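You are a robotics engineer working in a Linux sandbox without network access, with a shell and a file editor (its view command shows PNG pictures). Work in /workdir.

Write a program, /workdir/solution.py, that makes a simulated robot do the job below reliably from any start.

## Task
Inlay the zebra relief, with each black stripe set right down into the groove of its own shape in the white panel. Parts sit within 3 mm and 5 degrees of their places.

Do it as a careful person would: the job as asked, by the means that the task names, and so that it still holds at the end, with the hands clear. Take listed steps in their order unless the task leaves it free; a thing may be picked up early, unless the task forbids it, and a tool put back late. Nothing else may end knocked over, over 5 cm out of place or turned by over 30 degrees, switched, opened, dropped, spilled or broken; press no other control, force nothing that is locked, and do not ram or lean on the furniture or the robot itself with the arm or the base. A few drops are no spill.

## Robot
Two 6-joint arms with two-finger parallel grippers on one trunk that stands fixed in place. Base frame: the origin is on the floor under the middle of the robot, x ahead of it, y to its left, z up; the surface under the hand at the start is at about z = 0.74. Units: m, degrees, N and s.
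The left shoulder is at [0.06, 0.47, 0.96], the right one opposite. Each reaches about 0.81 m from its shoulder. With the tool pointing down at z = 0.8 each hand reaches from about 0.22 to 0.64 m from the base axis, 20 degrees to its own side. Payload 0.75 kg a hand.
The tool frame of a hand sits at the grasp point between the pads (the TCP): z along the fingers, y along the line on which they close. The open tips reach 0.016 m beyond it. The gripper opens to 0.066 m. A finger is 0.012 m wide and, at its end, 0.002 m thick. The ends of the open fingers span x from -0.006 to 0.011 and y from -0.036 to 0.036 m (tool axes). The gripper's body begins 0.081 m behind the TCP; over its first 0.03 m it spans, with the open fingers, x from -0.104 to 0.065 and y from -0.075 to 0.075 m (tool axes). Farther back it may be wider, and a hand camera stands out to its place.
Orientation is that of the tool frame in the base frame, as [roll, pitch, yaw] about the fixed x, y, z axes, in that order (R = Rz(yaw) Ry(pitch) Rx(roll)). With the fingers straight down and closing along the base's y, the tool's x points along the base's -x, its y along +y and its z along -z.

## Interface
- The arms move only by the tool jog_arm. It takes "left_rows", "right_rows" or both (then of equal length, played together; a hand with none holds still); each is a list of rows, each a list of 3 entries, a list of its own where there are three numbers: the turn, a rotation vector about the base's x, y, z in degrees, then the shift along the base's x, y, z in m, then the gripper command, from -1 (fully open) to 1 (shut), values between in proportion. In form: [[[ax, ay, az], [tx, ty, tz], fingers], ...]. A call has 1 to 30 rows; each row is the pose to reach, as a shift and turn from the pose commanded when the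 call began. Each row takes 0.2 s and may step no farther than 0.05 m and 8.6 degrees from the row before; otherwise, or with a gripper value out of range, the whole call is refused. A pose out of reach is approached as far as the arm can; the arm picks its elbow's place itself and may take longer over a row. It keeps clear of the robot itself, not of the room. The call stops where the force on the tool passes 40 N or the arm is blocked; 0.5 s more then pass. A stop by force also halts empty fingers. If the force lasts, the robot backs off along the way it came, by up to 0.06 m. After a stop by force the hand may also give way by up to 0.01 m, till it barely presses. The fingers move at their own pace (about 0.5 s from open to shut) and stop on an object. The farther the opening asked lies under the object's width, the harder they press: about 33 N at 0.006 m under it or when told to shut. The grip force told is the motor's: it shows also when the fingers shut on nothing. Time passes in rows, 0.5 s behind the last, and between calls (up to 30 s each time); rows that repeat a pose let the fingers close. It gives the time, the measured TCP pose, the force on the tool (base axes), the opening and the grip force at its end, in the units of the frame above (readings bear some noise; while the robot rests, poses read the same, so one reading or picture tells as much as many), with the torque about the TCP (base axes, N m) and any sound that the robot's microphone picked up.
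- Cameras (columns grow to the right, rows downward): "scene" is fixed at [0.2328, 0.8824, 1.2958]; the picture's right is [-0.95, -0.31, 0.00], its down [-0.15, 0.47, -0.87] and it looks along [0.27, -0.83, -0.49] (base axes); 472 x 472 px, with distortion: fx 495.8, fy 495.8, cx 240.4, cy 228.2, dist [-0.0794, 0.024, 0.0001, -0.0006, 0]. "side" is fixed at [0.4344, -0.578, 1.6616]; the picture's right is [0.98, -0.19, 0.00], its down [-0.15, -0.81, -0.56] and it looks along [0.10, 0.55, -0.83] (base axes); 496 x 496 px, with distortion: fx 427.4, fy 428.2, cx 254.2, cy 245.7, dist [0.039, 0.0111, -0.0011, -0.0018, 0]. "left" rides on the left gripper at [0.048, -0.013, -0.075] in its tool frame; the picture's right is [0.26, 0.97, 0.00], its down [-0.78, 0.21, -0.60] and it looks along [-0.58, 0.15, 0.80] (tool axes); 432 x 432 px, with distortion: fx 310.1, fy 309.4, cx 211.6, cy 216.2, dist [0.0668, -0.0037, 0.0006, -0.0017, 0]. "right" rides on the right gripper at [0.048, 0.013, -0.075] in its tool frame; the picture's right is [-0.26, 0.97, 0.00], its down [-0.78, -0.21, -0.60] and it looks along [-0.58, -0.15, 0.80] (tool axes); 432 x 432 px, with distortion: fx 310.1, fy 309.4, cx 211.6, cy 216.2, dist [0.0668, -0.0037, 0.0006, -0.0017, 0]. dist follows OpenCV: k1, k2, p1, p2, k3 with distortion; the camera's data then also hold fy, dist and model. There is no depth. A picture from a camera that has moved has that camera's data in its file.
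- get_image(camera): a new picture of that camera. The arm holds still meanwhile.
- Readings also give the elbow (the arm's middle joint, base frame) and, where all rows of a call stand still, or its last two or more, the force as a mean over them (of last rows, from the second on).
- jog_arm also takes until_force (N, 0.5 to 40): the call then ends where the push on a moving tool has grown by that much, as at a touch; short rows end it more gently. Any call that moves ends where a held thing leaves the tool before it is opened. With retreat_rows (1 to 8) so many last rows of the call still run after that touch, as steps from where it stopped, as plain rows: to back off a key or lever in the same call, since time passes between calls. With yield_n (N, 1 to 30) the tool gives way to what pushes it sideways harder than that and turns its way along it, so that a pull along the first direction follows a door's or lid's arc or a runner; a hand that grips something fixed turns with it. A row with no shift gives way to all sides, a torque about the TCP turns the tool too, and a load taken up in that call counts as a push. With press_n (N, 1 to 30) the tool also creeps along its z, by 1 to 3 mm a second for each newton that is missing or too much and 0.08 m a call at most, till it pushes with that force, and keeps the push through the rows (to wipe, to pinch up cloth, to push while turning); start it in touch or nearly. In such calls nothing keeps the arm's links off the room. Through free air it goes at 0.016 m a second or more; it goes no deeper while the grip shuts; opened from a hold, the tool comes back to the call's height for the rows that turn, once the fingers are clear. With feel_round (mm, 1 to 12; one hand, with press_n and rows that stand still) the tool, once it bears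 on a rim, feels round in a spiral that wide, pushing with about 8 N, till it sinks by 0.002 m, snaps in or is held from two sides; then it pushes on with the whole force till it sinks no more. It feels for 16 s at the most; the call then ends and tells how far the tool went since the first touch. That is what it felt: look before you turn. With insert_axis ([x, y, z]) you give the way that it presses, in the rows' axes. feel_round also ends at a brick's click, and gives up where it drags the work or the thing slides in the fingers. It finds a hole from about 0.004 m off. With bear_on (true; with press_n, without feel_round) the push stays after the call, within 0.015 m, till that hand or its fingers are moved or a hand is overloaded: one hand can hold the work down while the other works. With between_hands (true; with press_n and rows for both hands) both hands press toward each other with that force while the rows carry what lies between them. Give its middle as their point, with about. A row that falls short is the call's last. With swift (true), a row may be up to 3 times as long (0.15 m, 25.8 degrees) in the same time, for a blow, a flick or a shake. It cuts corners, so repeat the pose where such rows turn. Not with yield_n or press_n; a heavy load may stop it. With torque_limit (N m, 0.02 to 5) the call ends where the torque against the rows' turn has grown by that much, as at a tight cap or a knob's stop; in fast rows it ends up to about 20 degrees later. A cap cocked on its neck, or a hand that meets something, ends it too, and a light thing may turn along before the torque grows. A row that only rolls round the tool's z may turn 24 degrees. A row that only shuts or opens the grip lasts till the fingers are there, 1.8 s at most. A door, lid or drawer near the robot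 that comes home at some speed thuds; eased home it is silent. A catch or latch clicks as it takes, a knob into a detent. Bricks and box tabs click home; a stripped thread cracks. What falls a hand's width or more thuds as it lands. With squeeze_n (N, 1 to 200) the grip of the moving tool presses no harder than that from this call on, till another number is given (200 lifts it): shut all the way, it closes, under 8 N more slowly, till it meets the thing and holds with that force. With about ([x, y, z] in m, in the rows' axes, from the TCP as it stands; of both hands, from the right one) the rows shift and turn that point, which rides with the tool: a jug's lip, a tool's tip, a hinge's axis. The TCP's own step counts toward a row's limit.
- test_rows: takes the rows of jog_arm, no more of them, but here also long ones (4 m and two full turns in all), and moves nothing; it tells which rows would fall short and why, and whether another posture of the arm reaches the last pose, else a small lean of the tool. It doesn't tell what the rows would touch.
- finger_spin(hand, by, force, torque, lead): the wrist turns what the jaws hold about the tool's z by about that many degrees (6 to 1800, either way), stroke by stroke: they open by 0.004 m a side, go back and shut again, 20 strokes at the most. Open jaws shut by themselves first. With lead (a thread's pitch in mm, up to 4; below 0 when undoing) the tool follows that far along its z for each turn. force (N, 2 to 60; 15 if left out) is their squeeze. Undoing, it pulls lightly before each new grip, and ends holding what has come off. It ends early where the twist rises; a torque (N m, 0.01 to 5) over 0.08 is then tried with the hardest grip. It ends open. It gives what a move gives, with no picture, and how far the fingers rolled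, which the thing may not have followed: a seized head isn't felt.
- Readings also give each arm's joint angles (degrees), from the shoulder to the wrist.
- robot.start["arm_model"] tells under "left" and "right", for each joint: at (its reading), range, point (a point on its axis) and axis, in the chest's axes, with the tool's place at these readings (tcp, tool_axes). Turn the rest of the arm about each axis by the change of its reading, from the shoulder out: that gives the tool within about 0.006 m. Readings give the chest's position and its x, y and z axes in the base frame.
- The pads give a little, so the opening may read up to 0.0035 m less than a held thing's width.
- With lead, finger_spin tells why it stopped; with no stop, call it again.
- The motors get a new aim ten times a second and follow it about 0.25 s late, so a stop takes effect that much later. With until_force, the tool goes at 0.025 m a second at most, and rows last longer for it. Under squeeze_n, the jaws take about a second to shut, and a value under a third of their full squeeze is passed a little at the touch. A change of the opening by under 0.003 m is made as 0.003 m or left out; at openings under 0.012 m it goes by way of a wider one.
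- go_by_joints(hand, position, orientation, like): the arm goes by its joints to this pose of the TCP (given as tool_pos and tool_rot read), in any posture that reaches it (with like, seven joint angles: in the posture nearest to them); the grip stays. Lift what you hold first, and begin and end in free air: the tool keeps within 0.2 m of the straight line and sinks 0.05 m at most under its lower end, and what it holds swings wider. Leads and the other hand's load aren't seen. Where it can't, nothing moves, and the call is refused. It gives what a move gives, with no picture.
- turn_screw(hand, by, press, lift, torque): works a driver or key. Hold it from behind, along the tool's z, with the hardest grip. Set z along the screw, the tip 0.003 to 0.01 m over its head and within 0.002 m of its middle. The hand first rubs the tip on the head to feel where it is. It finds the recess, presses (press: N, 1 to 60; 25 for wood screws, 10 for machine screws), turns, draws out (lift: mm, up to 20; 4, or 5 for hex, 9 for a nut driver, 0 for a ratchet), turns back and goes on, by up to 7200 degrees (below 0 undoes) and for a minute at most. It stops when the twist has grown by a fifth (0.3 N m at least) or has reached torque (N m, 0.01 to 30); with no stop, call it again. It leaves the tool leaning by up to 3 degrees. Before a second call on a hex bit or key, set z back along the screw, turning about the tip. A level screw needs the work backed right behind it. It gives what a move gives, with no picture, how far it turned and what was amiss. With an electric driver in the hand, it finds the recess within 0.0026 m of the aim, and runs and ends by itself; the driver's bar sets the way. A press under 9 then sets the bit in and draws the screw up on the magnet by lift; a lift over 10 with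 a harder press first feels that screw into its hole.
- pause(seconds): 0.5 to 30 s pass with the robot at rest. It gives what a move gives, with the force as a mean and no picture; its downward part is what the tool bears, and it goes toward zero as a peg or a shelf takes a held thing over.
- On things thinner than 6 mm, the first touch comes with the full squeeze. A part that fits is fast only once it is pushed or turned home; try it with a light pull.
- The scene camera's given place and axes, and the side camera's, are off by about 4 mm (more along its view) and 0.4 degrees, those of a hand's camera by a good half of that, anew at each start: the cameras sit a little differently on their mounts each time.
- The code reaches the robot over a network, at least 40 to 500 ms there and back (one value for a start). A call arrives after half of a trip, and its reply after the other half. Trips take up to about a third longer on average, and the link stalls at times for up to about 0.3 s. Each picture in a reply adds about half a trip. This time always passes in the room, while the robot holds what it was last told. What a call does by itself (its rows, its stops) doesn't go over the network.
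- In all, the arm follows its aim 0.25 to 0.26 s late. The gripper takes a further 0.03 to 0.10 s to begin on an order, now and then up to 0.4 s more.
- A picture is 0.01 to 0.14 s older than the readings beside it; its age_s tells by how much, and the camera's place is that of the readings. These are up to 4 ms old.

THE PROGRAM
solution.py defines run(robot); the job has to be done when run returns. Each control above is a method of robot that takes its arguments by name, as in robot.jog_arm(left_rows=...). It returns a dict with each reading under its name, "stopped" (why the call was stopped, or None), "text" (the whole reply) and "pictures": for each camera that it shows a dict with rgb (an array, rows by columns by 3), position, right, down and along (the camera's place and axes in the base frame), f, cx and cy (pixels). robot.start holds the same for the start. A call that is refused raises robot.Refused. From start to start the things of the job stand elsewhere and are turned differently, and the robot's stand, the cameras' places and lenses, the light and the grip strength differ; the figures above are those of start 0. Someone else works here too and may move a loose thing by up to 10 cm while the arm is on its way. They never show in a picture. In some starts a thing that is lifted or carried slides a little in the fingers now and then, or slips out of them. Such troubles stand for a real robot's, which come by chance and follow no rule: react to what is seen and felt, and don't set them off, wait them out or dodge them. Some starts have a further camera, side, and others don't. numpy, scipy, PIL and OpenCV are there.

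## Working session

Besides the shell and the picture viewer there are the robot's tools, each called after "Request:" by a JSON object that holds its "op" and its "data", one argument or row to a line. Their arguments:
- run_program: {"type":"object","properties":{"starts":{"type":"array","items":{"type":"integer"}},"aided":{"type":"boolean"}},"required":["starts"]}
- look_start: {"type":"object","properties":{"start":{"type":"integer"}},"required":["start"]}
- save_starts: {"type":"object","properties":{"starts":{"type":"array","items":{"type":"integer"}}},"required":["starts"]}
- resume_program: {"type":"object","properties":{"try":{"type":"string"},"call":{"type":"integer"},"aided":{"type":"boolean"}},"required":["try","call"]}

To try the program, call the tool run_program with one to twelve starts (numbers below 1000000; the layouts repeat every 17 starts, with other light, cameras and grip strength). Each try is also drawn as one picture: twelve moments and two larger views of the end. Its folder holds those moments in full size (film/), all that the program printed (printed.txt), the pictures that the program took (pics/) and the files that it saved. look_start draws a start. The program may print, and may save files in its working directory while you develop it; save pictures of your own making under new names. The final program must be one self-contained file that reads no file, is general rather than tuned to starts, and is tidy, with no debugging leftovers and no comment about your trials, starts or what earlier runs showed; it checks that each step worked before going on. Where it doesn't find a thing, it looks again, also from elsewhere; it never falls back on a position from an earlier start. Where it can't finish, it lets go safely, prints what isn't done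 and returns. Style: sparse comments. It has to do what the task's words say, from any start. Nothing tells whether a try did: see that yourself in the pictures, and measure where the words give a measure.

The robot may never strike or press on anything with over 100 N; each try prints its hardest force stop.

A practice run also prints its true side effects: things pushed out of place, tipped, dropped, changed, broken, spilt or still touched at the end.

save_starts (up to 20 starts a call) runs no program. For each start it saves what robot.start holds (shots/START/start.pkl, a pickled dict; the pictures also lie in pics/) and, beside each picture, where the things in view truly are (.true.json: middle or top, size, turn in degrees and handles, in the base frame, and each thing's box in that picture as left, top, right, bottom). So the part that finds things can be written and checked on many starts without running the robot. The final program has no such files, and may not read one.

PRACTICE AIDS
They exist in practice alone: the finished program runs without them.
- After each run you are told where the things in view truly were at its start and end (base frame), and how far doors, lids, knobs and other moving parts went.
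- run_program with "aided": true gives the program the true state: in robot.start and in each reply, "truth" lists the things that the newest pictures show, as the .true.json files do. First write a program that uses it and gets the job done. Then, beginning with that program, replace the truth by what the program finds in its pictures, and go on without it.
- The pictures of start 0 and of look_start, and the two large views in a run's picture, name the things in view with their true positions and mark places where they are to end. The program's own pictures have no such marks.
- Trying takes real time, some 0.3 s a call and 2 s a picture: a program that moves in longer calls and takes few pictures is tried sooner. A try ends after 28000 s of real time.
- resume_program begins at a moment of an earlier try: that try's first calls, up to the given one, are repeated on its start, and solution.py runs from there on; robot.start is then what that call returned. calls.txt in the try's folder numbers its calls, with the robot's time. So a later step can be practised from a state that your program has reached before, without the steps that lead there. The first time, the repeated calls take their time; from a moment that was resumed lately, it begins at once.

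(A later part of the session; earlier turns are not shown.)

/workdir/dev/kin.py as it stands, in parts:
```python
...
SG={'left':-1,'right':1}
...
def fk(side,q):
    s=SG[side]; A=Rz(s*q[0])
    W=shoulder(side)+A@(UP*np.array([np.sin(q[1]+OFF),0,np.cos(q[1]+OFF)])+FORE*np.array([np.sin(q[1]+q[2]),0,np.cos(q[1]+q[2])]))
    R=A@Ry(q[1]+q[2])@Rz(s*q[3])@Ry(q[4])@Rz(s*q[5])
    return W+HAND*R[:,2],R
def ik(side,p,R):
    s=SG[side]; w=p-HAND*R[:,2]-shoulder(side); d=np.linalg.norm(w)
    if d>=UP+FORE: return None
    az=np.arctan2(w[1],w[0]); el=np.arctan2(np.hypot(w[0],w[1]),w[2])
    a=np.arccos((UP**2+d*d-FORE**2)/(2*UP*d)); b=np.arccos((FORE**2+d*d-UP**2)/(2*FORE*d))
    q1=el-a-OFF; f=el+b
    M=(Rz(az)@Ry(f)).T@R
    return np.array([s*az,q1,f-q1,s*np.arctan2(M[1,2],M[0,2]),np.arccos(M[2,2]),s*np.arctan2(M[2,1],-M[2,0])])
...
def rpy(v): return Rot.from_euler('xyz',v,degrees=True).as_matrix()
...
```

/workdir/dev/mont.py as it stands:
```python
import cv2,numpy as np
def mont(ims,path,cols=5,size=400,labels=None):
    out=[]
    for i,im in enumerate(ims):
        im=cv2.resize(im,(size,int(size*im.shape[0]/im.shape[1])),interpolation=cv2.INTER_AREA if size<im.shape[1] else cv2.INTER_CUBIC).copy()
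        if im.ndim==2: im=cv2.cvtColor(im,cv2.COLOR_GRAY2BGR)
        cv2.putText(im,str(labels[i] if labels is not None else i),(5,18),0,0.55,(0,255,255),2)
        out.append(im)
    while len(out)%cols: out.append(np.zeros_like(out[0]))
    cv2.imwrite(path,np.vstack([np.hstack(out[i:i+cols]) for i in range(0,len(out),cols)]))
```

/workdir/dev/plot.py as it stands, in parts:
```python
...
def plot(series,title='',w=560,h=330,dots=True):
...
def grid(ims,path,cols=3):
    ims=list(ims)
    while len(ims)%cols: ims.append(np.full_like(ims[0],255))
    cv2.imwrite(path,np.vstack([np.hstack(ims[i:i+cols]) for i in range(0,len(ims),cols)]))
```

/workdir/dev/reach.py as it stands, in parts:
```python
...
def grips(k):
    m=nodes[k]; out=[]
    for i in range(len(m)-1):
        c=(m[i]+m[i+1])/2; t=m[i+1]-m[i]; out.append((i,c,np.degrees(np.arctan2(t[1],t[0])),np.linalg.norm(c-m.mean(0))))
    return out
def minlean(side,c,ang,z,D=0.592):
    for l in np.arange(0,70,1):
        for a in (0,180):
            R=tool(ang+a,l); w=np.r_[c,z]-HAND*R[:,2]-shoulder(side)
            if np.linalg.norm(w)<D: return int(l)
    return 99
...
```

View /workdir/view/t.png

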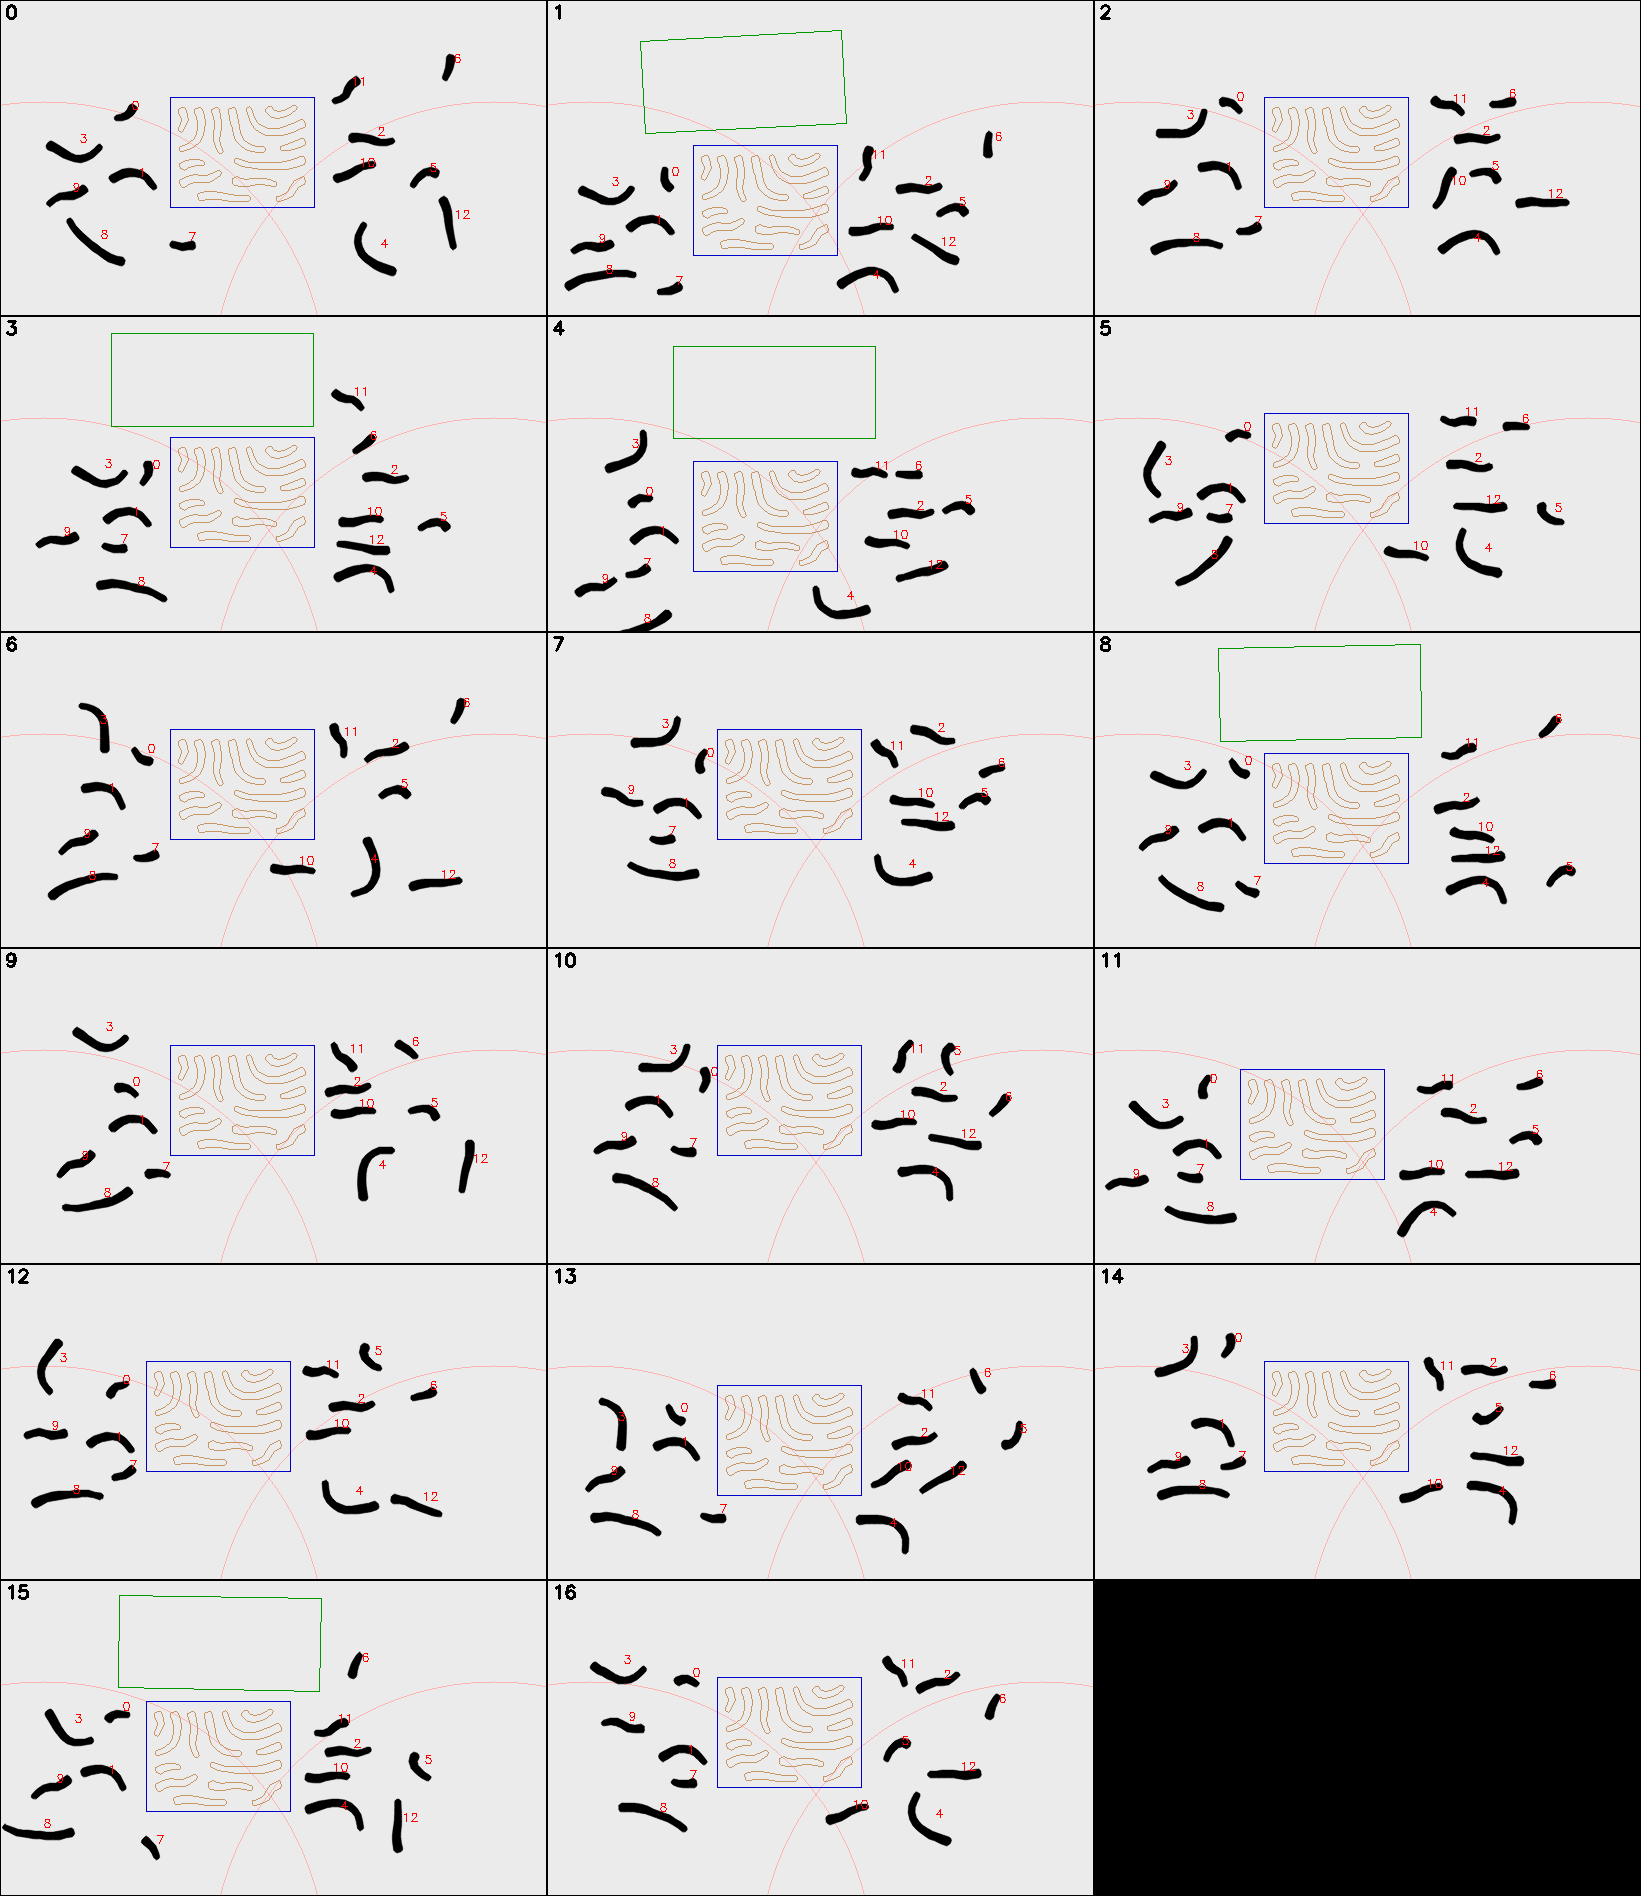

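```bash
cd /workdir; cat dev/c2.py; ls runs/004_start7 runs/004_start7/pics | head -20; head -5 runs/004_start7/calls.txt; cat runs/004_start7/pics/$(ls runs/004_start7/pics | grep json | sed -n 8p); python - <<'E'
import sys; sys.path.insert(0,'dev')
import pickle,cv2
from mont import mont
L=pickle.load(open('runs/004_start7/log.pkl','rb'))
print([l['tag'] for l in L])
ims=[l['pic']['rgb'][:,:,::-1] for l in L if l['tag'] in('str',)][:4]
M=pickle.load(open('runs/003_start7/log.pkl','rb'))
ims+=[l[2]['pictures'][l[1]]['rgb'][:,:,::-1] for l in M if l[0]=='g'][:8]
mont(ims,'view/t.png',4,432)
E
```

```text
import sys; sys.path.insert(0,'dev')
from vis0 import *; from kin import *
from scipy.optimize import least_squares
np.set_printoptions(suppress=True,linewidth=200,precision=2)
obs=pickle.load(open('dev/c1.pkl','rb'))
def axes(side,q):
    s=SG[side]; A=Rz(s*q[0]); S=shoulder(side)
    E=S+A@(UP*np.array([np.sin(q[1]+OFF),0,np.cos(q[1]+OFF)])); F=A@Ry(q[1]+q[2]); W=E+FORE*F[:,2]; G=F@Rz(s*q[3]); R=G@Ry(q[4])@Rz(s*q[5])
    return np.array([S,S,E,W,W,W]),np.array([[0,0,s],A[:,1],A[:,1],s*F[:,2],G[:,1],s*R[:,2]]),R
def grav(side,q):
    O,A,R=axes(side,q); m=[(0.8,O[0]*.3+O[2]*.7,2),(0.7,(O[2]+O[3])/2,3),(0.7,O[3]+R@[-0.012,0,0.085],6)]
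    return np.array([sum(A[j]@np.cross(c-O[j],[0,0,-9.81*w]) for w,c,k in m if j<k) for j in range(6)])
for side in obs:
    M=np.mean([o[2] for o in obs[side]],0); u,_,vt=np.linalg.svd(M[:3,:3]); M[:3,:3]=u@vt
    D=[]
    for Tr,Tt,_,n in obs[side]:
        t=Tr@inv(M); q=ik(side,t[:3,3],t[:3,:3]); D.append((q,grav(side,q),Tt))
    for name,sd in (('off',[2]*6+[1e-3]*6+[1e-3]*6+[.3]*3+[2]*3+[1e-3]*6),('flex',[2]*6+[1e-3,.3,.3,2,2,2]+[1e-3]*6+[.3]*3+[2]*3+[1e-3]*6),('flex+back',[2]*6+[1e-3,.3,.3,2,2,2]+[1e-3,1e-3,1e-3,.5,.5,.5]+[.3]*3+[2]*3+[1e-3]*6),('flex+base',[2]*6+[1e-3,.3,.3,2,2,2]+[1e-3]*6+[.3]*3+[2]*3+[.3]*3+[3]*3)):
        sd=np.array(sd); sc=np.r_[[np.pi/180]*3,[1e-3]*3]
        def res(x):
            r=[]
            for q,g,Tt in D:
                p,R=fk(side,q+np.radians(x[:6]+x[6:12]*g+x[12:18]*np.tanh(g/0.02))); T=expT(x[24:]*sc)@T_of(R,p)@expT(x[18:24]*sc)@M
                r.append(np.r_[(T-Tt)[:3,3]*1000,rv(T[:3,:3]@Tt[:3,:3].T)])
            return np.array(r)
        s=least_squares(lambda x:np.r_[(res(x*sd)/[.3,.3,.3,.1,.1,.1]).ravel(),x],np.zeros(30)); x=s.x*sd
        print(side,name,res(x).std(0),np.abs(res(x)).max(0),'\n   off',x[:6],'flex',x[6:12],'back',x[12:18],'mount',x[18:24],'base',x[24:])
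runs/004_start7:
calls.txt
film
film.png
log.pkl
pics
printed.txt
solution.py

runs/004_start7/pics:
000_left.json
000_left.png
000_right.json
000_right.png
000_scene.json
000_scene.png
000_side.json
000_side.png
003_left.json
003_left.png
1 2.4 s jog_arm
2 4.5 s jog_arm
3 4.6 s get_image
4 9.5 s jog_arm
5 9.6 s get_image
{"position": [0.5295, 0.1413, 0.991], "right": [-0.6995, -0.7041, 0.1227], "down": [-0.6929, 0.7101, 0.1248], "along": [-0.175, 0.0023, -0.9846], "f": 310.1, "cx": 211.6, "cy": 216.2, "fy": 309.4, "dist": [0.0668, -0.0037, 0.0006, -0.0017, 0], "model": "radial", "age_s": 0.043}['far', 'far', 'top', 'top', 'top', 'top', 'top', 'top', 'top', 'top', 'top', 'top', 'far', 'fr', 'hyst', 'hyst', 'hyst', 'hyst', 'hyst', 'hyst', 'hyst', 'hyst', 'hyst', 'hyst', 'hyst', 'hyst', 'hyst', 'hyst', 'hyst', 'hyst', 'dith', 'dith', 'dith', 'dith', 'wait', 'wait', 'wait', 'far', 'str', 'str', 'str', 'str', 'str', 'str', 'far', 'far', 'top', 'top', 'top', 'top', 'top', 'top', 'top', 'top', 'top', 'top', 'far', 'far', 'str', 'str', 'str', 'str', 'str', 'str']
```

View /workdir/view/t.png

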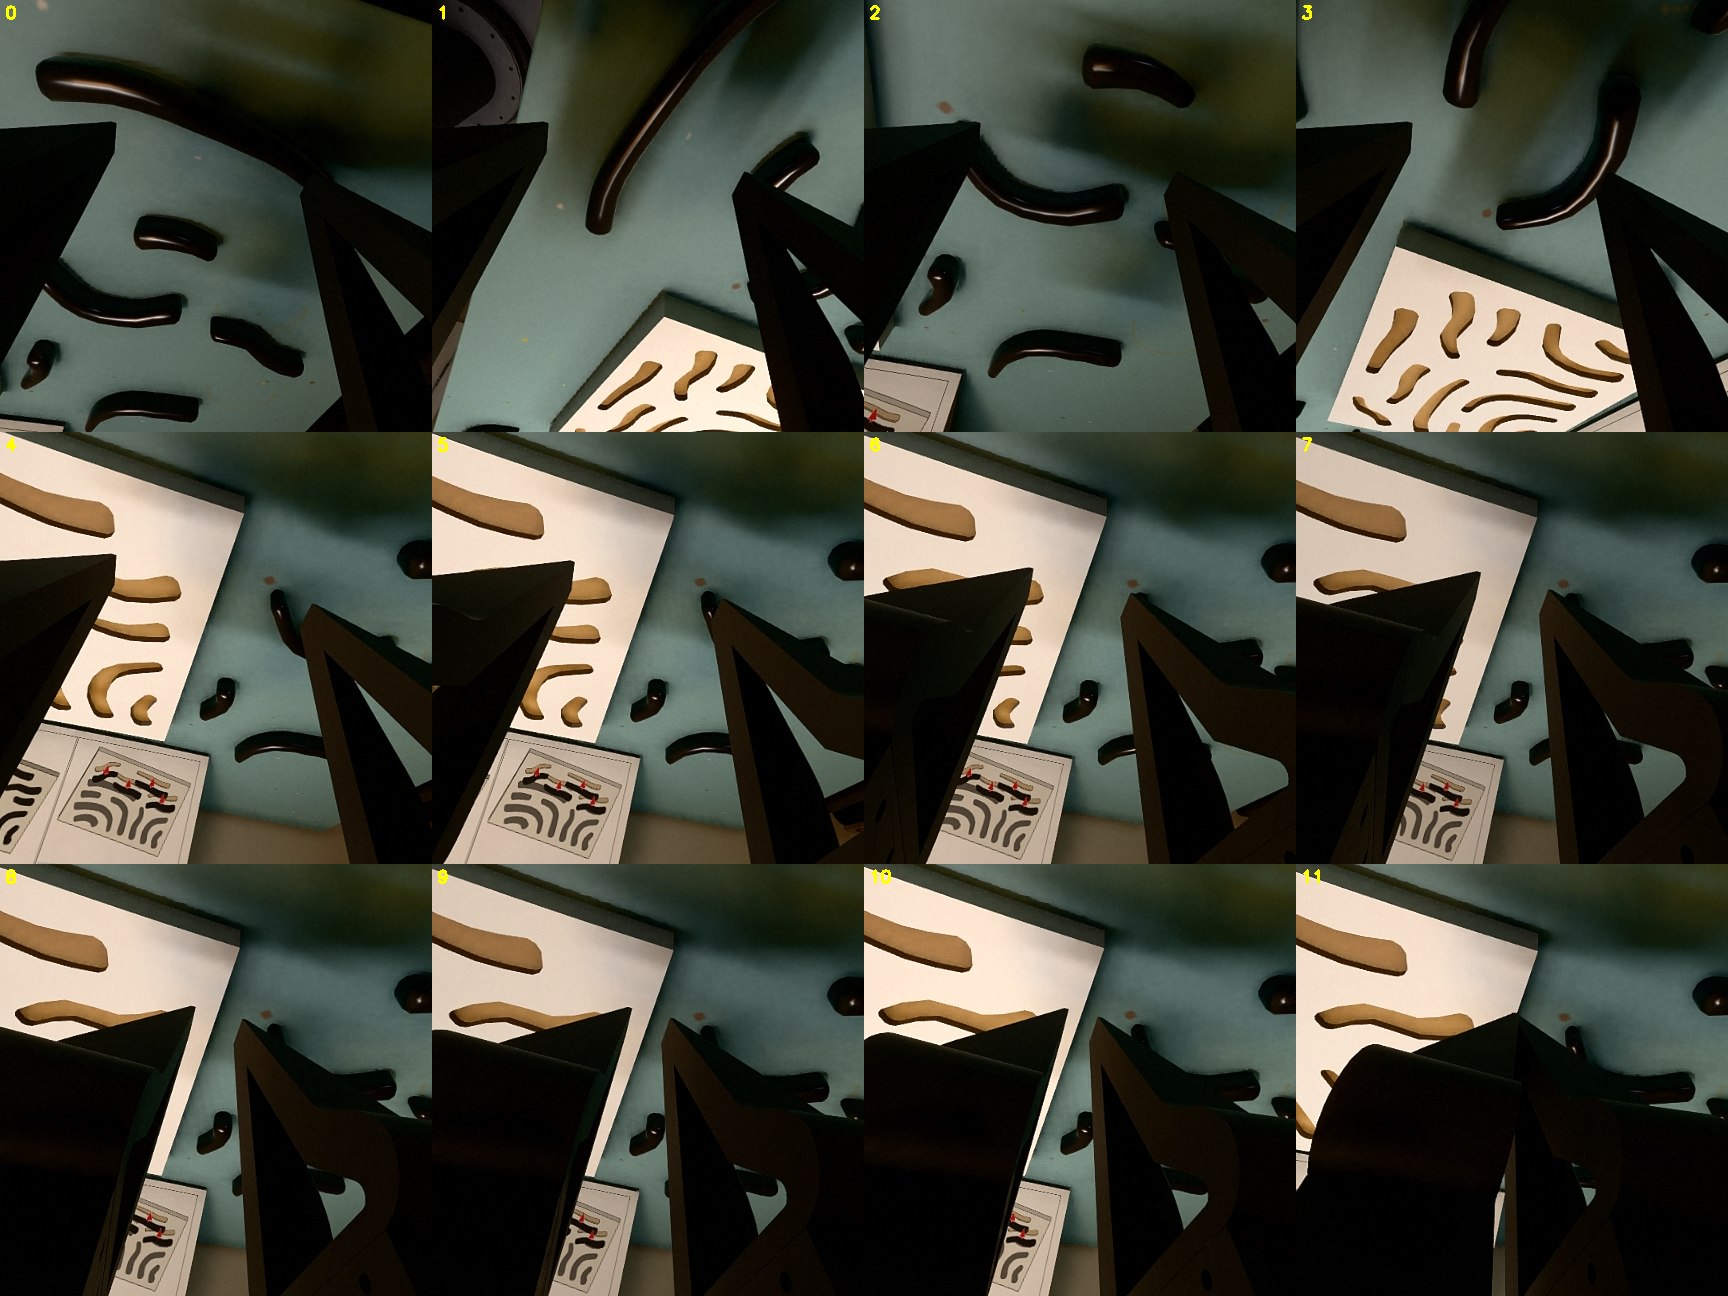

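```bash
cd /workdir; python dev/c2.py; cat > /tmp/j.py <<'E'
import sys; sys.path.insert(0,'dev')
from kin import *
from plot import *
out=pickle.load(open('runs/007_start7/log.pkl','rb'))
print(out[0][3]['text'])
ims=[]
for kind,n in (('j',6),('c',3)):
  for j in range(n):
    L=[o for o in out if o[0]==kind and o[1]==j]
    if kind=='j':
        qc=np.degrees([o[2] for o in L]); qr=np.degrees([ik('left',np.array(o[3]['left_tool_pos']),rpy(o[3]['left_tool_rot'])) for o in L])
        t=np.arange(len(L))
        ims.append(plot([(t,qr[:,k]-qr[0,k]) for k in range(6)]+[(t,qc[:,j]-qc[0,j])],'joint %d'%j))
    else:
        pc=np.array([fk('left',o[2])[0] for o in L])*1000; pr=np.array([o[3]['left_tool_pos'] for o in L])*1000; t=np.arange(len(L))
        ims.append(plot([(t,pr[:,k]-pr[0,k]) for k in range(3)]+[(t,pc[:,j]-pc[0,j])],'cart %d'%j))
grid(ims,'view/t.png')
E
python /tmp/j.py
```

```text
left off [0.78 1.18 0.73 0.24 0.16 0.14] [1.84 5.42 1.72 1.17 0.52 0.31] 
   off [-1.15 -0.37  0.3   2.98  0.23 -1.97] flex [ 0. -0.  0.  0.  0. -0.] back [ 0. -0.  0.  0.  0. -0.] mount [-0.14  0.03  0.04  1.52 -0.39 -3.68] base [-0.  0.  0. -0.  0. -0.]
left flex [0.78 1.17 0.71 0.25 0.16 0.15] [1.9  5.42 1.52 1.18 0.54 0.31] 
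   off [-1.15 -0.25 -0.11  2.98  0.22 -1.97] flex [ 0.   -0.01  0.14 -0.01 -0.02 -0.51] back [-0. -0. -0.  0.  0. -0.] mount [-0.14  0.03  0.04  1.52 -0.38 -3.79] base [-0.  0.  0. -0.  0. -0.]
left flex+back [0.75 1.16 0.69 0.25 0.18 0.14] [1.88 5.36 1.49 1.19 0.56 0.29] 
   off [-1.16 -0.26 -0.12  2.98  0.2  -1.95] flex [-0.   -0.01  0.15 -1.1  -0.07 -0.17] back [ 0.    0.    0.    0.13  0.01 -0.53] mount [-0.16  0.03  0.04  1.52 -0.31 -3.8 ] base [-0.  0.  0. -0.  0. -0.]
left flex+base [0.67 0.99 0.4  0.22 0.16 0.04] [2.3  4.34 1.41 0.96 0.59 0.09] 
   off [-0.94 -0.46 -0.25  2.55  0.6  -1.62] flex [-0.    0.03  0.08  0.02 -0.4  -0.  ] back [-0.  0.  0.  0.  0. -0.] mount [-0.13  0.06  0.04  1.5  -0.81 -5.62] base [-0.49  0.04 -0.03 -0.31 -6.98 -0.45]
right off [0.58 0.33 0.34 0.15 0.25 0.05] [0.65 0.35 0.35 0.16 0.26 0.07] 
   off [-0.84 -0.43  2.11  2.13 -0.05 -3.68] flex [-0. -0. -0. -0.  0. -0.] back [ 0.  0.  0. -0.  0.  0.] mount [ 0.62 -0.18 -0.08  4.01  4.93  3.24] base [-0.  0.  0.  0.  0. -0.]
right flex [0.58 0.34 0.27 0.16 0.25 0.05] [0.65 0.36 0.28 0.17 0.27 0.08] 
   off [-0.82 -0.26  2.22  2.07 -0.02 -3.63] flex [-0.   -0.01 -0.05 -0.33 -0.16 -0.  ] back [ 0. -0.  0. -0.  0.  0.] mount [ 0.64 -0.17 -0.08  3.91  4.95  2.89] base [-0.  0.  0.  0.  0. -0.]
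right flex+back [0.58 0.34 0.27 0.16 0.25 0.05] [0.65 0.36 0.28 0.17 0.27 0.08] 
   off [-0.82 -0.26  2.22  1.94 -0.02 -3.64] flex [-0.   -0.01 -0.05 -0.31 -0.16 -0.  ] back [ 0.   -0.    0.   -0.14 -0.   -0.  ] mount [ 0.64 -0.18 -0.08  3.91  4.94  2.89] base [-0.  0.  0.  0.  0. -0.]
right flex+base [0.52 0.1  0.22 0.12 0.24 0.08] [0.54 0.11 0.23 0.14 0.25 0.1 ] 
   off [-0.55 -1.18  2.34  1.51  0.24 -2.95] flex [ 0.   -0.03  0.13 -0.14 -0.15  0.  ] back [-0. -0.  0. -0.  0.  0.] mount [ 0.38  0.07 -0.07  0.57  0.69  1.11] base [ 0.06  0.42  0.2   2.45  1.2  -1.4 ]
time_s: 5.3
left_tool_pos: [0.4469, 0.0926, 0.8316]
left_tool_rot: [-179.9, 0.0, 170.1]
left_wrist_force: [-14.3, 13.8, 1.0]
left_wrist_torque: [-0.16, -0.08, 0.02]
left_gripper_width: 0.0168
left_gripper_force: 0.1
left_joint angles: [44.2, 45.7, 0.0, 62.9, 0.2, 71.4, 34.2]
left_elbow: [0.2439, 0.291, 1.1269]
right_tool_pos: [0.2997, -0.3463, 1.0031]
right_tool_rot: [179.8, -0.5, -179.9]
right_wrist_force: [8.3, 6.2, 3.4]
right_wrist_torque: [-0.26, 0.28, 0.0]
right_gripper_width: 0.0659
right_gripper_force: 0.1
right_joint angles: [27.0, -15.4, 0.0, 117.4, 0.4, 78.4, 26.8]
right_elbow: [0.0401, -0.4801, 1.265]
left joints allow a turn about the tool's z of: [210.0, -140.0]
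chest position: [0.0, -0.0002, 0.96]
chest axes: [[1.0, 0.0, 0.0], [0.0, 1.0, 0.0], [0.0, 0.0, 1.0]]
```

View /workdir/view/t.png

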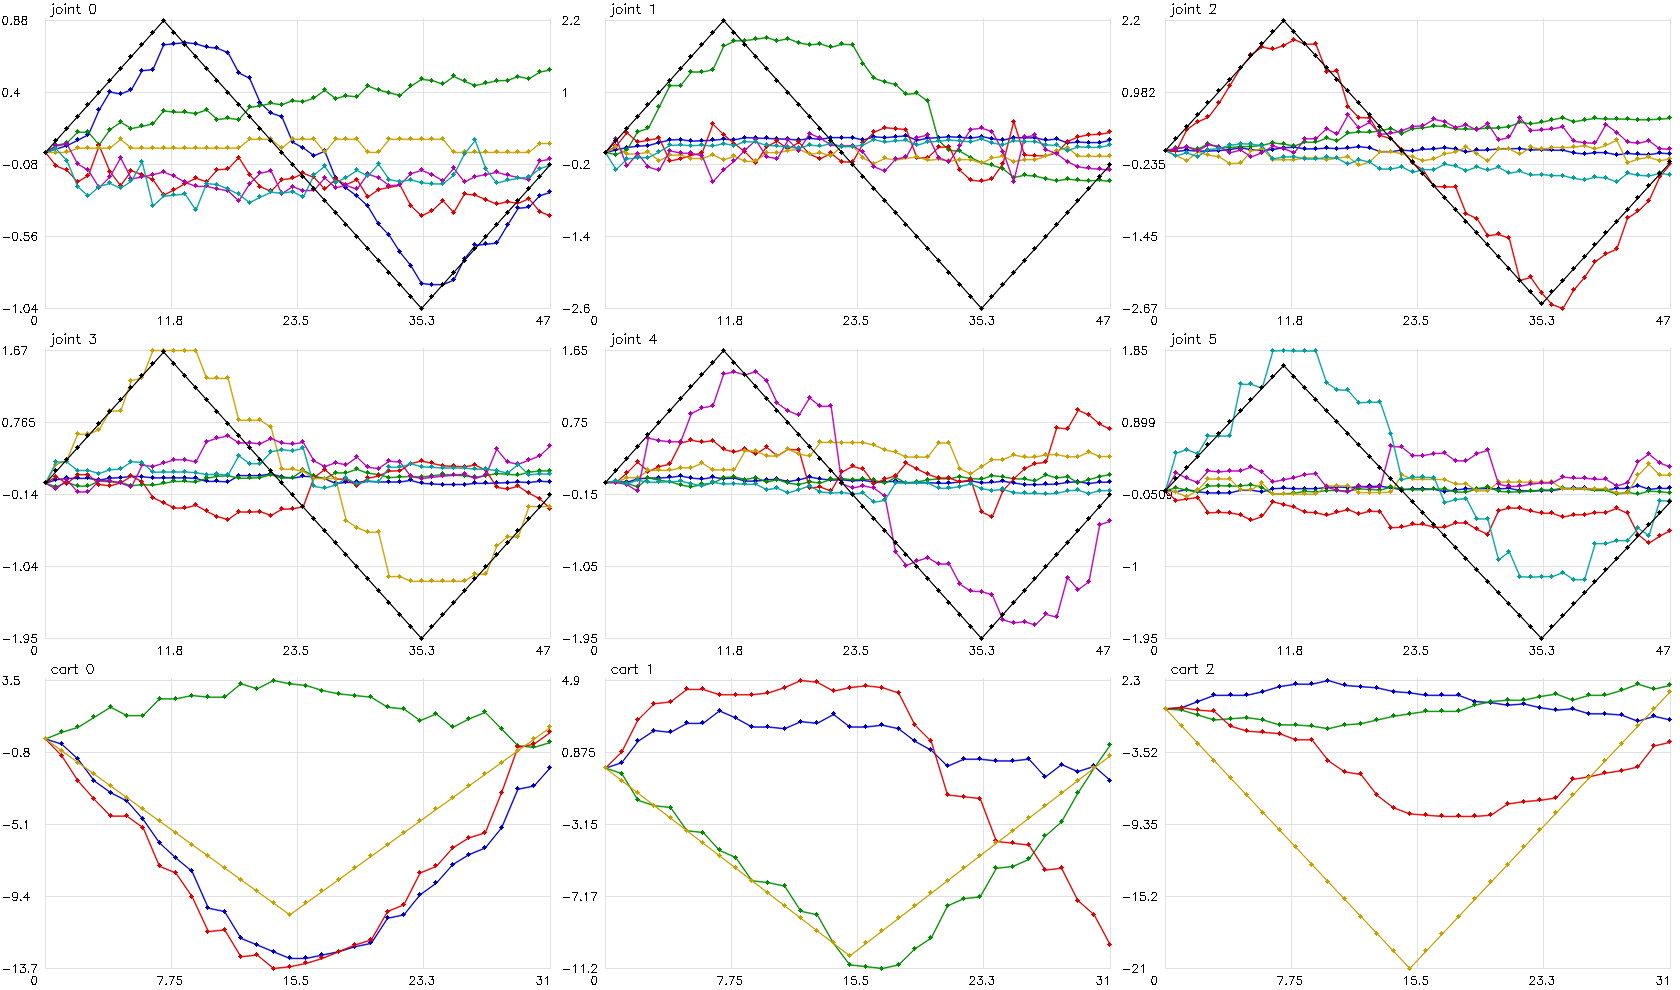

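```bash
cd /workdir; cat > /tmp/r.py <<'E'
import sys; sys.path.insert(0,'dev')
from reach import *
for P in [(0.542,0.055),(0.442,0.105),(0.42,0.055),(0.39,0.105),(0.39,0.055),(0.39,0.02),(0.36,0.055)]:
    print(P,end=' ')
    for k in range(13):
        own='LLRLRRRLLLRRR'[k]
        v={s:min(minlean(s,c+P,a,0.78) for i,c,a,d in grips(k) if d<0.022) for s in SG}
        o,t=(v['left'],v['right']) if own=='L' else (v['right'],v['left'])
        print('%d:%d/%d'%(k,o,t),end='  ')
    print()
E
python /tmp/r.py
```

```text
(0.542, 0.055) 0:5/99  1:1/99  2:99/13  3:40/41  4:45/99  5:47/99  6:51/48  7:0/99  8:24/23  9:0/99  10:22/4  11:0/16  12:28/0  
(0.442, 0.105) 0:0/99  1:0/99  2:99/0  3:0/32  4:29/2  5:32/18  6:12/3  7:0/99  8:0/10  9:0/55  10:12/0  11:0/0  12:22/0  
(0.42, 0.055) 0:0/99  1:0/99  2:99/0  3:0/15  4:7/13  5:15/25  6:0/12  7:0/38  8:0/0  9:0/29  10:0/0  11:0/0  12:5/0  
(0.39, 0.105) 0:0/99  1:0/99  2:99/0  3:0/23  4:15/0  5:20/3  6:0/0  7:0/50  8:0/0  9:0/41  10:4/0  11:0/0  12:15/0  
(0.39, 0.055) 0:0/99  1:0/99  2:99/0  3:0/10  4:0/2  5:6/18  6:0/6  7:0/31  8:0/0  9:0/24  10:0/0  11:0/0  12:1/0  
(0.39, 0.02) 0:0/99  1:0/99  2:49/0  3:0/2  4:0/16  5:0/27  6:0/15  7:0/21  8:0/0  9:0/13  10:0/0  11:0/1  12:0/0  
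(0.36, 0.055) 0:0/99  1:0/99  2:99/0  3:0/5  4:0/0  5:0/11  6:0/1  7:0/26  8:0/0  9:0/19  10:0/0  11:0/0  12:0/0  
```

```bash
mkdir -p /workdir/src; cd /workdir; python - <<'E'
import pickle,numpy as np
g,nodes=pickle.load(open('dev/m5.pkl','rb'))
print(g.round(2))
import textwrap
s='CENTRE_LINES = [\n'
for n in nodes:
    s+=textwrap.fill('['+', '.join('%.2f'%v for v in n.ravel())+'],',112,initial_indent='    ',subsequent_indent='     ')+'\n'
s+=']\n'
open('src/lines.txt','w').write(s); print(s)
for n in nodes: print(np.linalg.norm(np.diff(n,axis=0),axis=1).round(1))
E
cat > src/a_geom.py <<'E'
import cv2
import numpy as np
from scipy import ndimage, optimize
from scipy.spatial import cKDTree
from scipy.spatial.transform import Rotation

MM = 0.001
DEG = np.pi / 180
UP = np.array([0.0, 0.0, 1.0])
TABLE = 0.74


# ---------------------------------------------------------------- geometry

def frame(R=np.eye(3), p=(0, 0, 0)):
    R, p = np.asarray(R, float), np.asarray(p, float)
    T = np.zeros(np.broadcast_shapes(R.shape[:-2], p.shape[:-1]) + (4, 4))
    T[..., :3, :3], T[..., :3, 3], T[..., 3, 3] = R, p, 1
    return T


def shift(x=0.0, y=0.0, z=0.0):
    return frame(p=(x, y, z))


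def turn(axis, angle):
    """Rotation (or rotations) about x, y or z, given as 0, 1 or 2."""
    angle = np.asarray(angle, float)
    T = np.zeros(angle.shape + (4, 4)) + np.eye(4)
    i, j = (axis + 1) % 3, (axis + 2) % 3
    T[..., i, i] = T[..., j, j] = np.cos(angle)
    T[..., j, i], T[..., i, j] = np.sin(angle), -np.sin(angle)
    return T


def flat(x, y, yaw, z):
    return shift(x, y, z) @ turn(2, yaw)


def inverse(T):
    R = np.swapaxes(T[..., :3, :3], -1, -2)
    return frame(R, -(R @ T[..., :3, 3:])[..., 0])


def apply(T, points):
    return points @ np.swapaxes(T[..., :3, :3], -1, -2) + T[..., None, :3, 3]


def twist(v):
    return frame(Rotation.from_rotvec(v[:3]).as_matrix(), v[3:])


def untwist(T):
    return np.r_[Rotation.from_matrix(T[:3, :3]).as_rotvec(), T[:3, 3]]


def heading(T):
    return np.arctan2(T[1, 0], T[0, 0])


def norm(v):
    return np.linalg.norm(v, axis=-1)


def unit(v):
    return v / (norm(v)[..., None] + 1e-12)


def downward(position, yaw, lean=0.0, tilt=0.0):
    """Tool pointing down, its camera behind it as seen along yaw; lean swings the tips forward, tilt sideways."""
    return frame(p=position) @ turn(2, yaw) @ turn(0, tilt) @ turn(1, np.pi - np.asarray(lean))
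E
cat > src/kin_tmp.py <<'E'

UPPER_ARM, FOREARM, HAND, CRANK = 0.3059, 0.300, 0.1997, 11.31 * DEG
SIGN = {"left": -1, "right": 1}
LOWEST = np.array([-170, -95, 33, -170, 10, -171]) * DEG
HIGHEST = np.array([170, 69, 170, 170, 122, 171]) * DEG


def shoulder(side):
    return np.array([0.06, -0.47 * SIGN[side], 0.96])


def forward(side, q):
    s = SIGN[side]
    upper = frame(p=shoulder(side)) @ turn(2, s * q[..., 0]) @ turn(1, q[..., 1] + CRANK) @ shift(z=UPPER_ARM)
    wrist = upper @ turn(1, q[..., 2] - CRANK) @ shift(z=FOREARM)
    return wrist @ turn(2, s * q[..., 3]) @ turn(1, q[..., 4]) @ turn(2, s * q[..., 5]) @ shift(z=HAND)


def joints(side, T):
    """Elbow-up joint angles for a tool pose (or poses); the arm is stretched toward one beyond reach."""
    s = SIGN[side]
    w = T[..., :3, 3] - HAND * T[..., :3, 2] - shoulder(side)
    d = np.clip(norm(w), 0.01, UPPER_ARM + FOREARM - 1e-9)
    waist = np.arctan2(w[..., 1], w[..., 0])
    slope = np.arctan2(norm(w[..., :2]), w[..., 2])
    upper = slope - np.arccos((UPPER_ARM ** 2 + d * d - FOREARM ** 2) / (2 * UPPER_ARM * d)) - CRANK
    fore = slope + np.arccos((FOREARM ** 2 + d * d - UPPER_ARM ** 2) / (2 * FOREARM * d))
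    M = turn(1, -fore) @ turn(2, -waist) @ T
    return np.stack([s * waist, upper, fore - upper, s * np.arctan2(M[..., 1, 2], M[..., 0, 2]),
                     np.arccos(np.clip(M[..., 2, 2], -1, 1)), s * np.arctan2(M[..., 2, 1], -M[..., 2, 0])], -1)
E
cat > /tmp/exp1.py <<'E'

import pickle
class A:
    def __init__(s,robot,side,log):
        s.r,s.side,s.log=robot,side,log; s.last=robot.start; s.cmd=s.read(); s.g=-1
    def read(s): return frame(Rotation.from_euler('xyz',s.last[s.side+'_tool_rot'],degrees=True).as_matrix(),s.last[s.side+'_tool_pos'])
    def send(s,Ts):
        for i in range(0,len(Ts),30):
            rows=[[list(Rotation.from_matrix(T[:3,:3]@s.cmd[:3,:3].T).as_rotvec(degrees=True)),list(T[:3,3]-s.cmd[:3,3]),s.g] for T in Ts[i:i+30]]
            s.last=s.r.jog_arm(**{s.side+'_rows':rows}); s.cmd=Ts[i:i+30][-1]
            s.log.append(dict(kind='move',side=s.side,cmd=s.cmd,reply=s.last))
            if s.last['stopped'] or 'short' in s.last['text']: print(s.last['text'][:300])
    def go(s,T):
        q0,q1=joints(s.side,s.cmd),joints(s.side,T); n=1
        while True:
            P=forward(s.side,np.linspace(q0,q1,n+1)); P[:,2,3]=np.linspace(s.cmd[2,3],T[2,3],n+1)
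            if all(norm(a[:3,3]-b[:3,3])<0.04 and norm(untwist(inverse(a)@b)[:3])<8*DEG for a,b in zip(P,P[1:])): break
            n+=1
        s.send(list(P[1:])+[T])
    def snap(s,tag):
        s.log.append(dict(kind='pic',tag=tag,side=s.side,pic=s.r.get_image(camera=s.side)['pictures'][s.side],reply=s.last))
def mount(side):
    s=SIGN[side]; R=np.array([[-.256*s,.967,0],[-.776,-.205*s,-.596],[-.576,-.153*s,.803]]).T; u,_,v=np.linalg.svd(R)
    return frame(u@v,[.0477,.0127*s,-.0751])
def views(side,P,n,rng):
    out=[]; s=SIGN[side]
    while len(out)<n:
        p=np.array([rng.uniform(.26,.62),-s*rng.uniform(-.12,.42),rng.uniform(.82,.93)])
        T=downward(p,rng.uniform(-np.pi,np.pi),rng.uniform(-35,35)*DEG,rng.uniform(-15,15)*DEG)
        q=joints(side,T)
        if (q<LOWEST).any() or (q>HIGHEST).any() or q[2]<38*DEG: continue
        body=apply(T,np.array([[x,y,z] for x in(-.11,.07) for y in(-.075,.075) for z in(-.06,-.2)]))
        if body[:,0].max()>P[0]+.13 or body[:,2].min()<.81: continue
        C=T@mount(side); G=np.array([[x,y,0] for x in np.linspace(-.1,.1,7) for y in np.linspace(-.13,.13,9)])+P
        c=apply(inverse(C),G); uv=c[:,:2]/c[:,2:]
        ok=(c[:,2]>0)&(np.abs(uv)<.65).all(1)&((uv[:,1]<-.25)|(np.abs(uv[:,0])<.33))&(np.abs(c[:,2])<.42)
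        if ok.sum()<(22 if len(out)%2 else 30): continue
        out.append((q,T))
    out.sort(key=lambda o:o[0][5]); return [o[1] for o in out]
def run(robot):
    log=[]; P=np.array([t['centre'] for t in robot.start['truth'] if 'panel' in t['name']][0])+[0,0,.011]
    rng=np.random.default_rng(1); arms={k:A(robot,k,log) for k in SIGN}
    park=lambda k:downward([.28,-.42*SIGN[k],1.0],0)
    arms['right'].go(park('right'))
    for k,a in arms.items():
        for T in views(k,P,45,rng):
            a.go(T); a.snap('cal')
        a.go(park(k))
    pickle.dump((P,log),open('log.pkl','wb'))
E
cat src/a_geom.py src/kin_tmp.py /tmp/exp1.py > solution.py; python - <<'E'
import sys; sys.path.insert(0,'/workdir'); 
import solution as S, numpy as np,time
q=np.radians([20,30,70,10,60,40]); print(np.degrees(S.joints('left',S.forward('left',q))))
t=time.time(); V=S.views('right',np.array([.542,.055,.762]),45,np.random.default_rng(1)); print(time.time()-t, np.degrees([S.joints('right',T) for T in V]).std(0))
E
```

```text
[8.75 5.68 3.64 7.04 5.68 3.87 3.01 4.51 4.73 2.42]
CENTRE_LINES = [
    [87.51, 126.09, 77.79, 121.58, 67.25, 120.33, 56.16, 123.91, 47.67, 127.65],
    [87.22, 91.75, 74.36, 87.66, 62.42, 85.15, 49.75, 85.80, 37.45, 88.76, 26.26, 94.33, 17.75, 103.58, 12.06,
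     114.86, 6.83, 126.45],
    [87.09, 55.90, 75.09, 52.89, 63.06, 50.48, 50.81, 50.44, 38.48, 52.80, 26.49, 53.99, 14.81, 50.83, 3.70,
     45.55],
    [87.02, 21.04, 74.44, 18.52, 62.95, 16.20, 51.92, 13.58, 40.67, 10.94, 29.42, 6.97, 20.00, -0.01, 13.01,
     -9.42, 8.28, -20.18, 6.65, -31.55, 6.24, -43.89],
    [60.10, -125.38, 55.14, -113.73, 50.08, -101.93, 46.38, -89.64, 43.70, -77.14, 42.27, -64.29, 43.49, -51.68,
     48.08, -39.74, 55.45, -29.24, 65.51, -21.60, 77.03, -17.64, 90.04, -14.24],
    [89.35, -55.45, 80.85, -64.01, 78.68, -75.69, 81.41, -87.51, 86.42, -98.56, 93.57, -108.56],
    [22.00, -125.41, 17.95, -116.54, 13.78, -105.34, 11.27, -93.85, 9.67, -83.91],
    [-28.23, 124.42, -24.41, 115.26, -21.10, 104.59, -20.71, 93.46, -21.74, 83.92],
    [-15.80, -125.34, -20.97, -112.86, -24.96, -100.94, -27.10, -88.19, -27.90, -75.03, -28.05, -62.43, -27.99,
     -50.34, -27.90, -38.16, -27.33, -25.58, -25.81, -12.87, -22.66, -0.66, -18.26, 12.14],
    [-63.89, 124.61, -57.48, 112.16, -53.74, 99.52, -54.82, 85.54, -55.07, 72.63, -49.57, 60.42, -42.07, 49.37],
    [-58.97, 15.12, -61.55, 3.43, -63.00, -8.16, -62.05, -19.95, -60.40, -31.42, -60.28, -43.06, -62.32, -54.49,
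     -65.18, -66.01],
    [-58.48, -125.63, -64.79, -114.04, -74.71, -105.82, -86.31, -99.75, -92.50, -88.37, -95.84, -75.82],
    [-91.44, 87.11, -89.57, 73.59, -89.03, 61.49, -90.59, 48.98, -92.82, 36.89, -94.25, 24.71, -94.95, 12.56,
     -95.40, 0.41, -95.84, -12.02],
]

[10.7 10.6 11.7  9.3]
[13.5 12.2 12.7 12.6 12.5 12.6 12.6 12.7]
[12.4 12.3 12.3 12.6 12.1 12.1 12.3]
[12.8 11.7 11.3 11.6 11.9 11.7 11.7 11.8 11.5 12.3]
[12.7 12.8 12.8 12.8 12.9 12.7 12.8 12.8 12.6 12.2 13.4]
[12.1 11.9 12.1 12.1 12.3]
[ 9.8 11.9 11.8 10.1]
[ 9.9 11.2 11.1  9.6]
[13.5 12.6 12.9 13.2 12.6 12.1 12.2 12.6 12.8 12.6 13.5]
[14.  13.2 14.  12.9 13.4 13.3]
[12.  11.7 11.8 11.6 11.6 11.6 11.9]
[13.2 12.9 13.1 13.  13. ]
[13.6 12.1 12.6 12.3 12.3 12.2 12.2 12.4]
[20. 30. 70. 10. 60. 40.]
0.10846114158630371 [10.89761608 11.43361694 20.67323749 13.10833835 15.12658399 66.68824824]
```

Request:
{"op": "run_program", "data": {
  "starts": [7,3],
  "aided": true
}}

```text
start 7: the program ran to its end; ended at 204 s after 183 calls; force stops 0; side effects: none; picture: runs/008_start7/film.png
truly, at the start (base frame, m): zebra stripe middle [0.592, 0.24, 0.749], turned 80.0 degrees; zebra stripe middle [0.489, 0.29, 0.749], turned 14.0 degrees; zebra stripe middle [0.645, -0.242, 0.749], turned -24.0 degrees; zebra stripe middle [0.653, 0.335, 0.749], turned -10.0 degrees; zebra stripe middle [0.362, -0.181, 0.749], turned -95.0 degrees; zebra stripe middle [0.51, -0.33, 0.749], turned 98.0 degrees; zebra stripe middle [0.571, -0.366, 0.749], turned 92.0 degrees; zebra stripe middle [0.43, 0.32, 0.749], turned 81.0 degrees; zebra stripe middle [0.362, 0.319, 0.749], turned -98.0 degrees; zebra stripe middle [0.516, 0.405, 0.749], turned -124.0 degrees; zebra stripe middle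 [0.508, -0.2, 0.749], turned -94.0 degrees; zebra stripe middle [0.607, -0.142, 0.749], turned 6.0 degrees; zebra stripe middle [0.459, -0.233, 0.749], turned 88.0 degrees; grooved panel middle [0.542, 0.055, 0.751], turned -90.0 degrees
truly, at the end (base frame, m): zebra stripe middle [0.592, 0.24, 0.749], turned 80.0 degrees; zebra stripe middle [0.489, 0.29, 0.749], turned 14.0 degrees; zebra stripe middle [0.645, -0.242, 0.749], turned -24.0 degrees; zebra stripe middle [0.653, 0.335, 0.749], turned -10.0 degrees; zebra stripe middle [0.362, -0.181, 0.749], turned -95.0 degrees; zebra stripe middle [0.51, -0.33, 0.749], turned 98.0 degrees; zebra stripe middle [0.571, -0.366, 0.749], turned 92.0 degrees; zebra stripe middle [0.43, 0.32, 0.749], turned 81.0 degrees; zebra stripe middle [0.362, 0.319, 0.749], turned -98.0 degrees; zebra stripe middle [0.516, 0.405, 0.749], turned -124.0 degrees; zebra stripe middle [0.508, -0.2, 0.749], turned -94.0 degrees; zebra stripe middle [0.607, -0.142, 0.749], turned 6.0 degrees; zebra stripe middle [0.459, -0.233, 0.749], turned 88.0 degrees; flower heart middle [0.362, -0.505, 0.747], turned -90.0 degrees; small petal ring middle [0.432, -0.5, 0.744], turned -90.0 degrees; flower heart middle [0.362, -0.585, 0.747], turned -90.0 degrees

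start 3: the program ran to its end; ended at 203 s after 183 calls; force stops 0; side effects: none; picture: runs/008_start3/film.png
truly, at the start (base frame, m): zebra stripe middle [0.533, 0.255, 0.749], turned -103.0 degrees; zebra stripe middle [0.436, 0.297, 0.749], turned 17.0 degrees; zebra stripe middle [0.523, -0.242, 0.749], turned -8.0 degrees; zebra stripe middle [0.536, 0.354, 0.749], turned -42.0 degrees; zebra stripe middle [0.313, -0.197, 0.749], turned 92.0 degrees; zebra stripe middle [0.426, -0.344, 0.749], turned 86.0 degrees; zebra stripe middle [0.595, -0.197, 0.749], turned -68.0 degrees; zebra stripe middle [0.379, 0.322, 0.749], turned 74.0 degrees; zebra stripe middle [0.29, 0.286, 0.749], turned 77.0 degrees; zebra stripe middle [0.394, 0.441, 0.749], turned 86.0 degrees; zebra stripe middle [0.436, -0.191, 0.749], turned -82.0 degrees; zebra stripe middle [0.685, -0.163, 0.749], turned 24.0 degrees; zebra stripe middle [0.377, -0.196, 0.749], turned 85.0 degrees; grooved panel middle [0.492, 0.055, 0.751], turned -90.0 degrees; zebra leaflet middle [0.727, 0.117, 0.873], turned -90.0 degrees
truly, at the end (base frame, m): zebra stripe middle [0.533, 0.255, 0.749], turned -103.0 degrees; zebra stripe middle [0.436, 0.297, 0.749], turned 17.0 degrees; zebra stripe middle [0.523, -0.242, 0.749], turned -8.0 degrees; zebra stripe middle [0.536, 0.354, 0.749], turned -42.0 degrees; zebra stripe middle [0.313, -0.197, 0.749], turned 92.0 degrees; zebra stripe middle [0.426, -0.344, 0.749], turned 86.0 degrees; zebra stripe middle [0.595, -0.197, 0.749], turned -68.0 degrees; zebra stripe middle [0.379, 0.322, 0.749], turned 74.0 degrees; zebra stripe middle [0.29, 0.286, 0.749], turned 77.0 degrees; zebra stripe middle [0.394, 0.441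, 0.749], turned 86.0 degrees; zebra stripe middle [0.436, -0.191, 0.749], turned -82.0 degrees; zebra stripe middle [0.685, -0.163, 0.749], turned 24.0 degrees; zebra stripe middle [0.377, -0.196, 0.749], turned 85.0 degrees; flower heart middle [0.312, -0.505, 0.747], turned -90.0 degrees; small petal ring middle [0.382, -0.5, 0.744], turned -90.0 degrees; flower heart middle [0.312, -0.585, 0.747], turned -90.0 degrees
```

```bash
ls /workdir/runs
```

```text
002_start7
003_start7
004_start7
006_start7
007_start7
008_start3
008_start7
```

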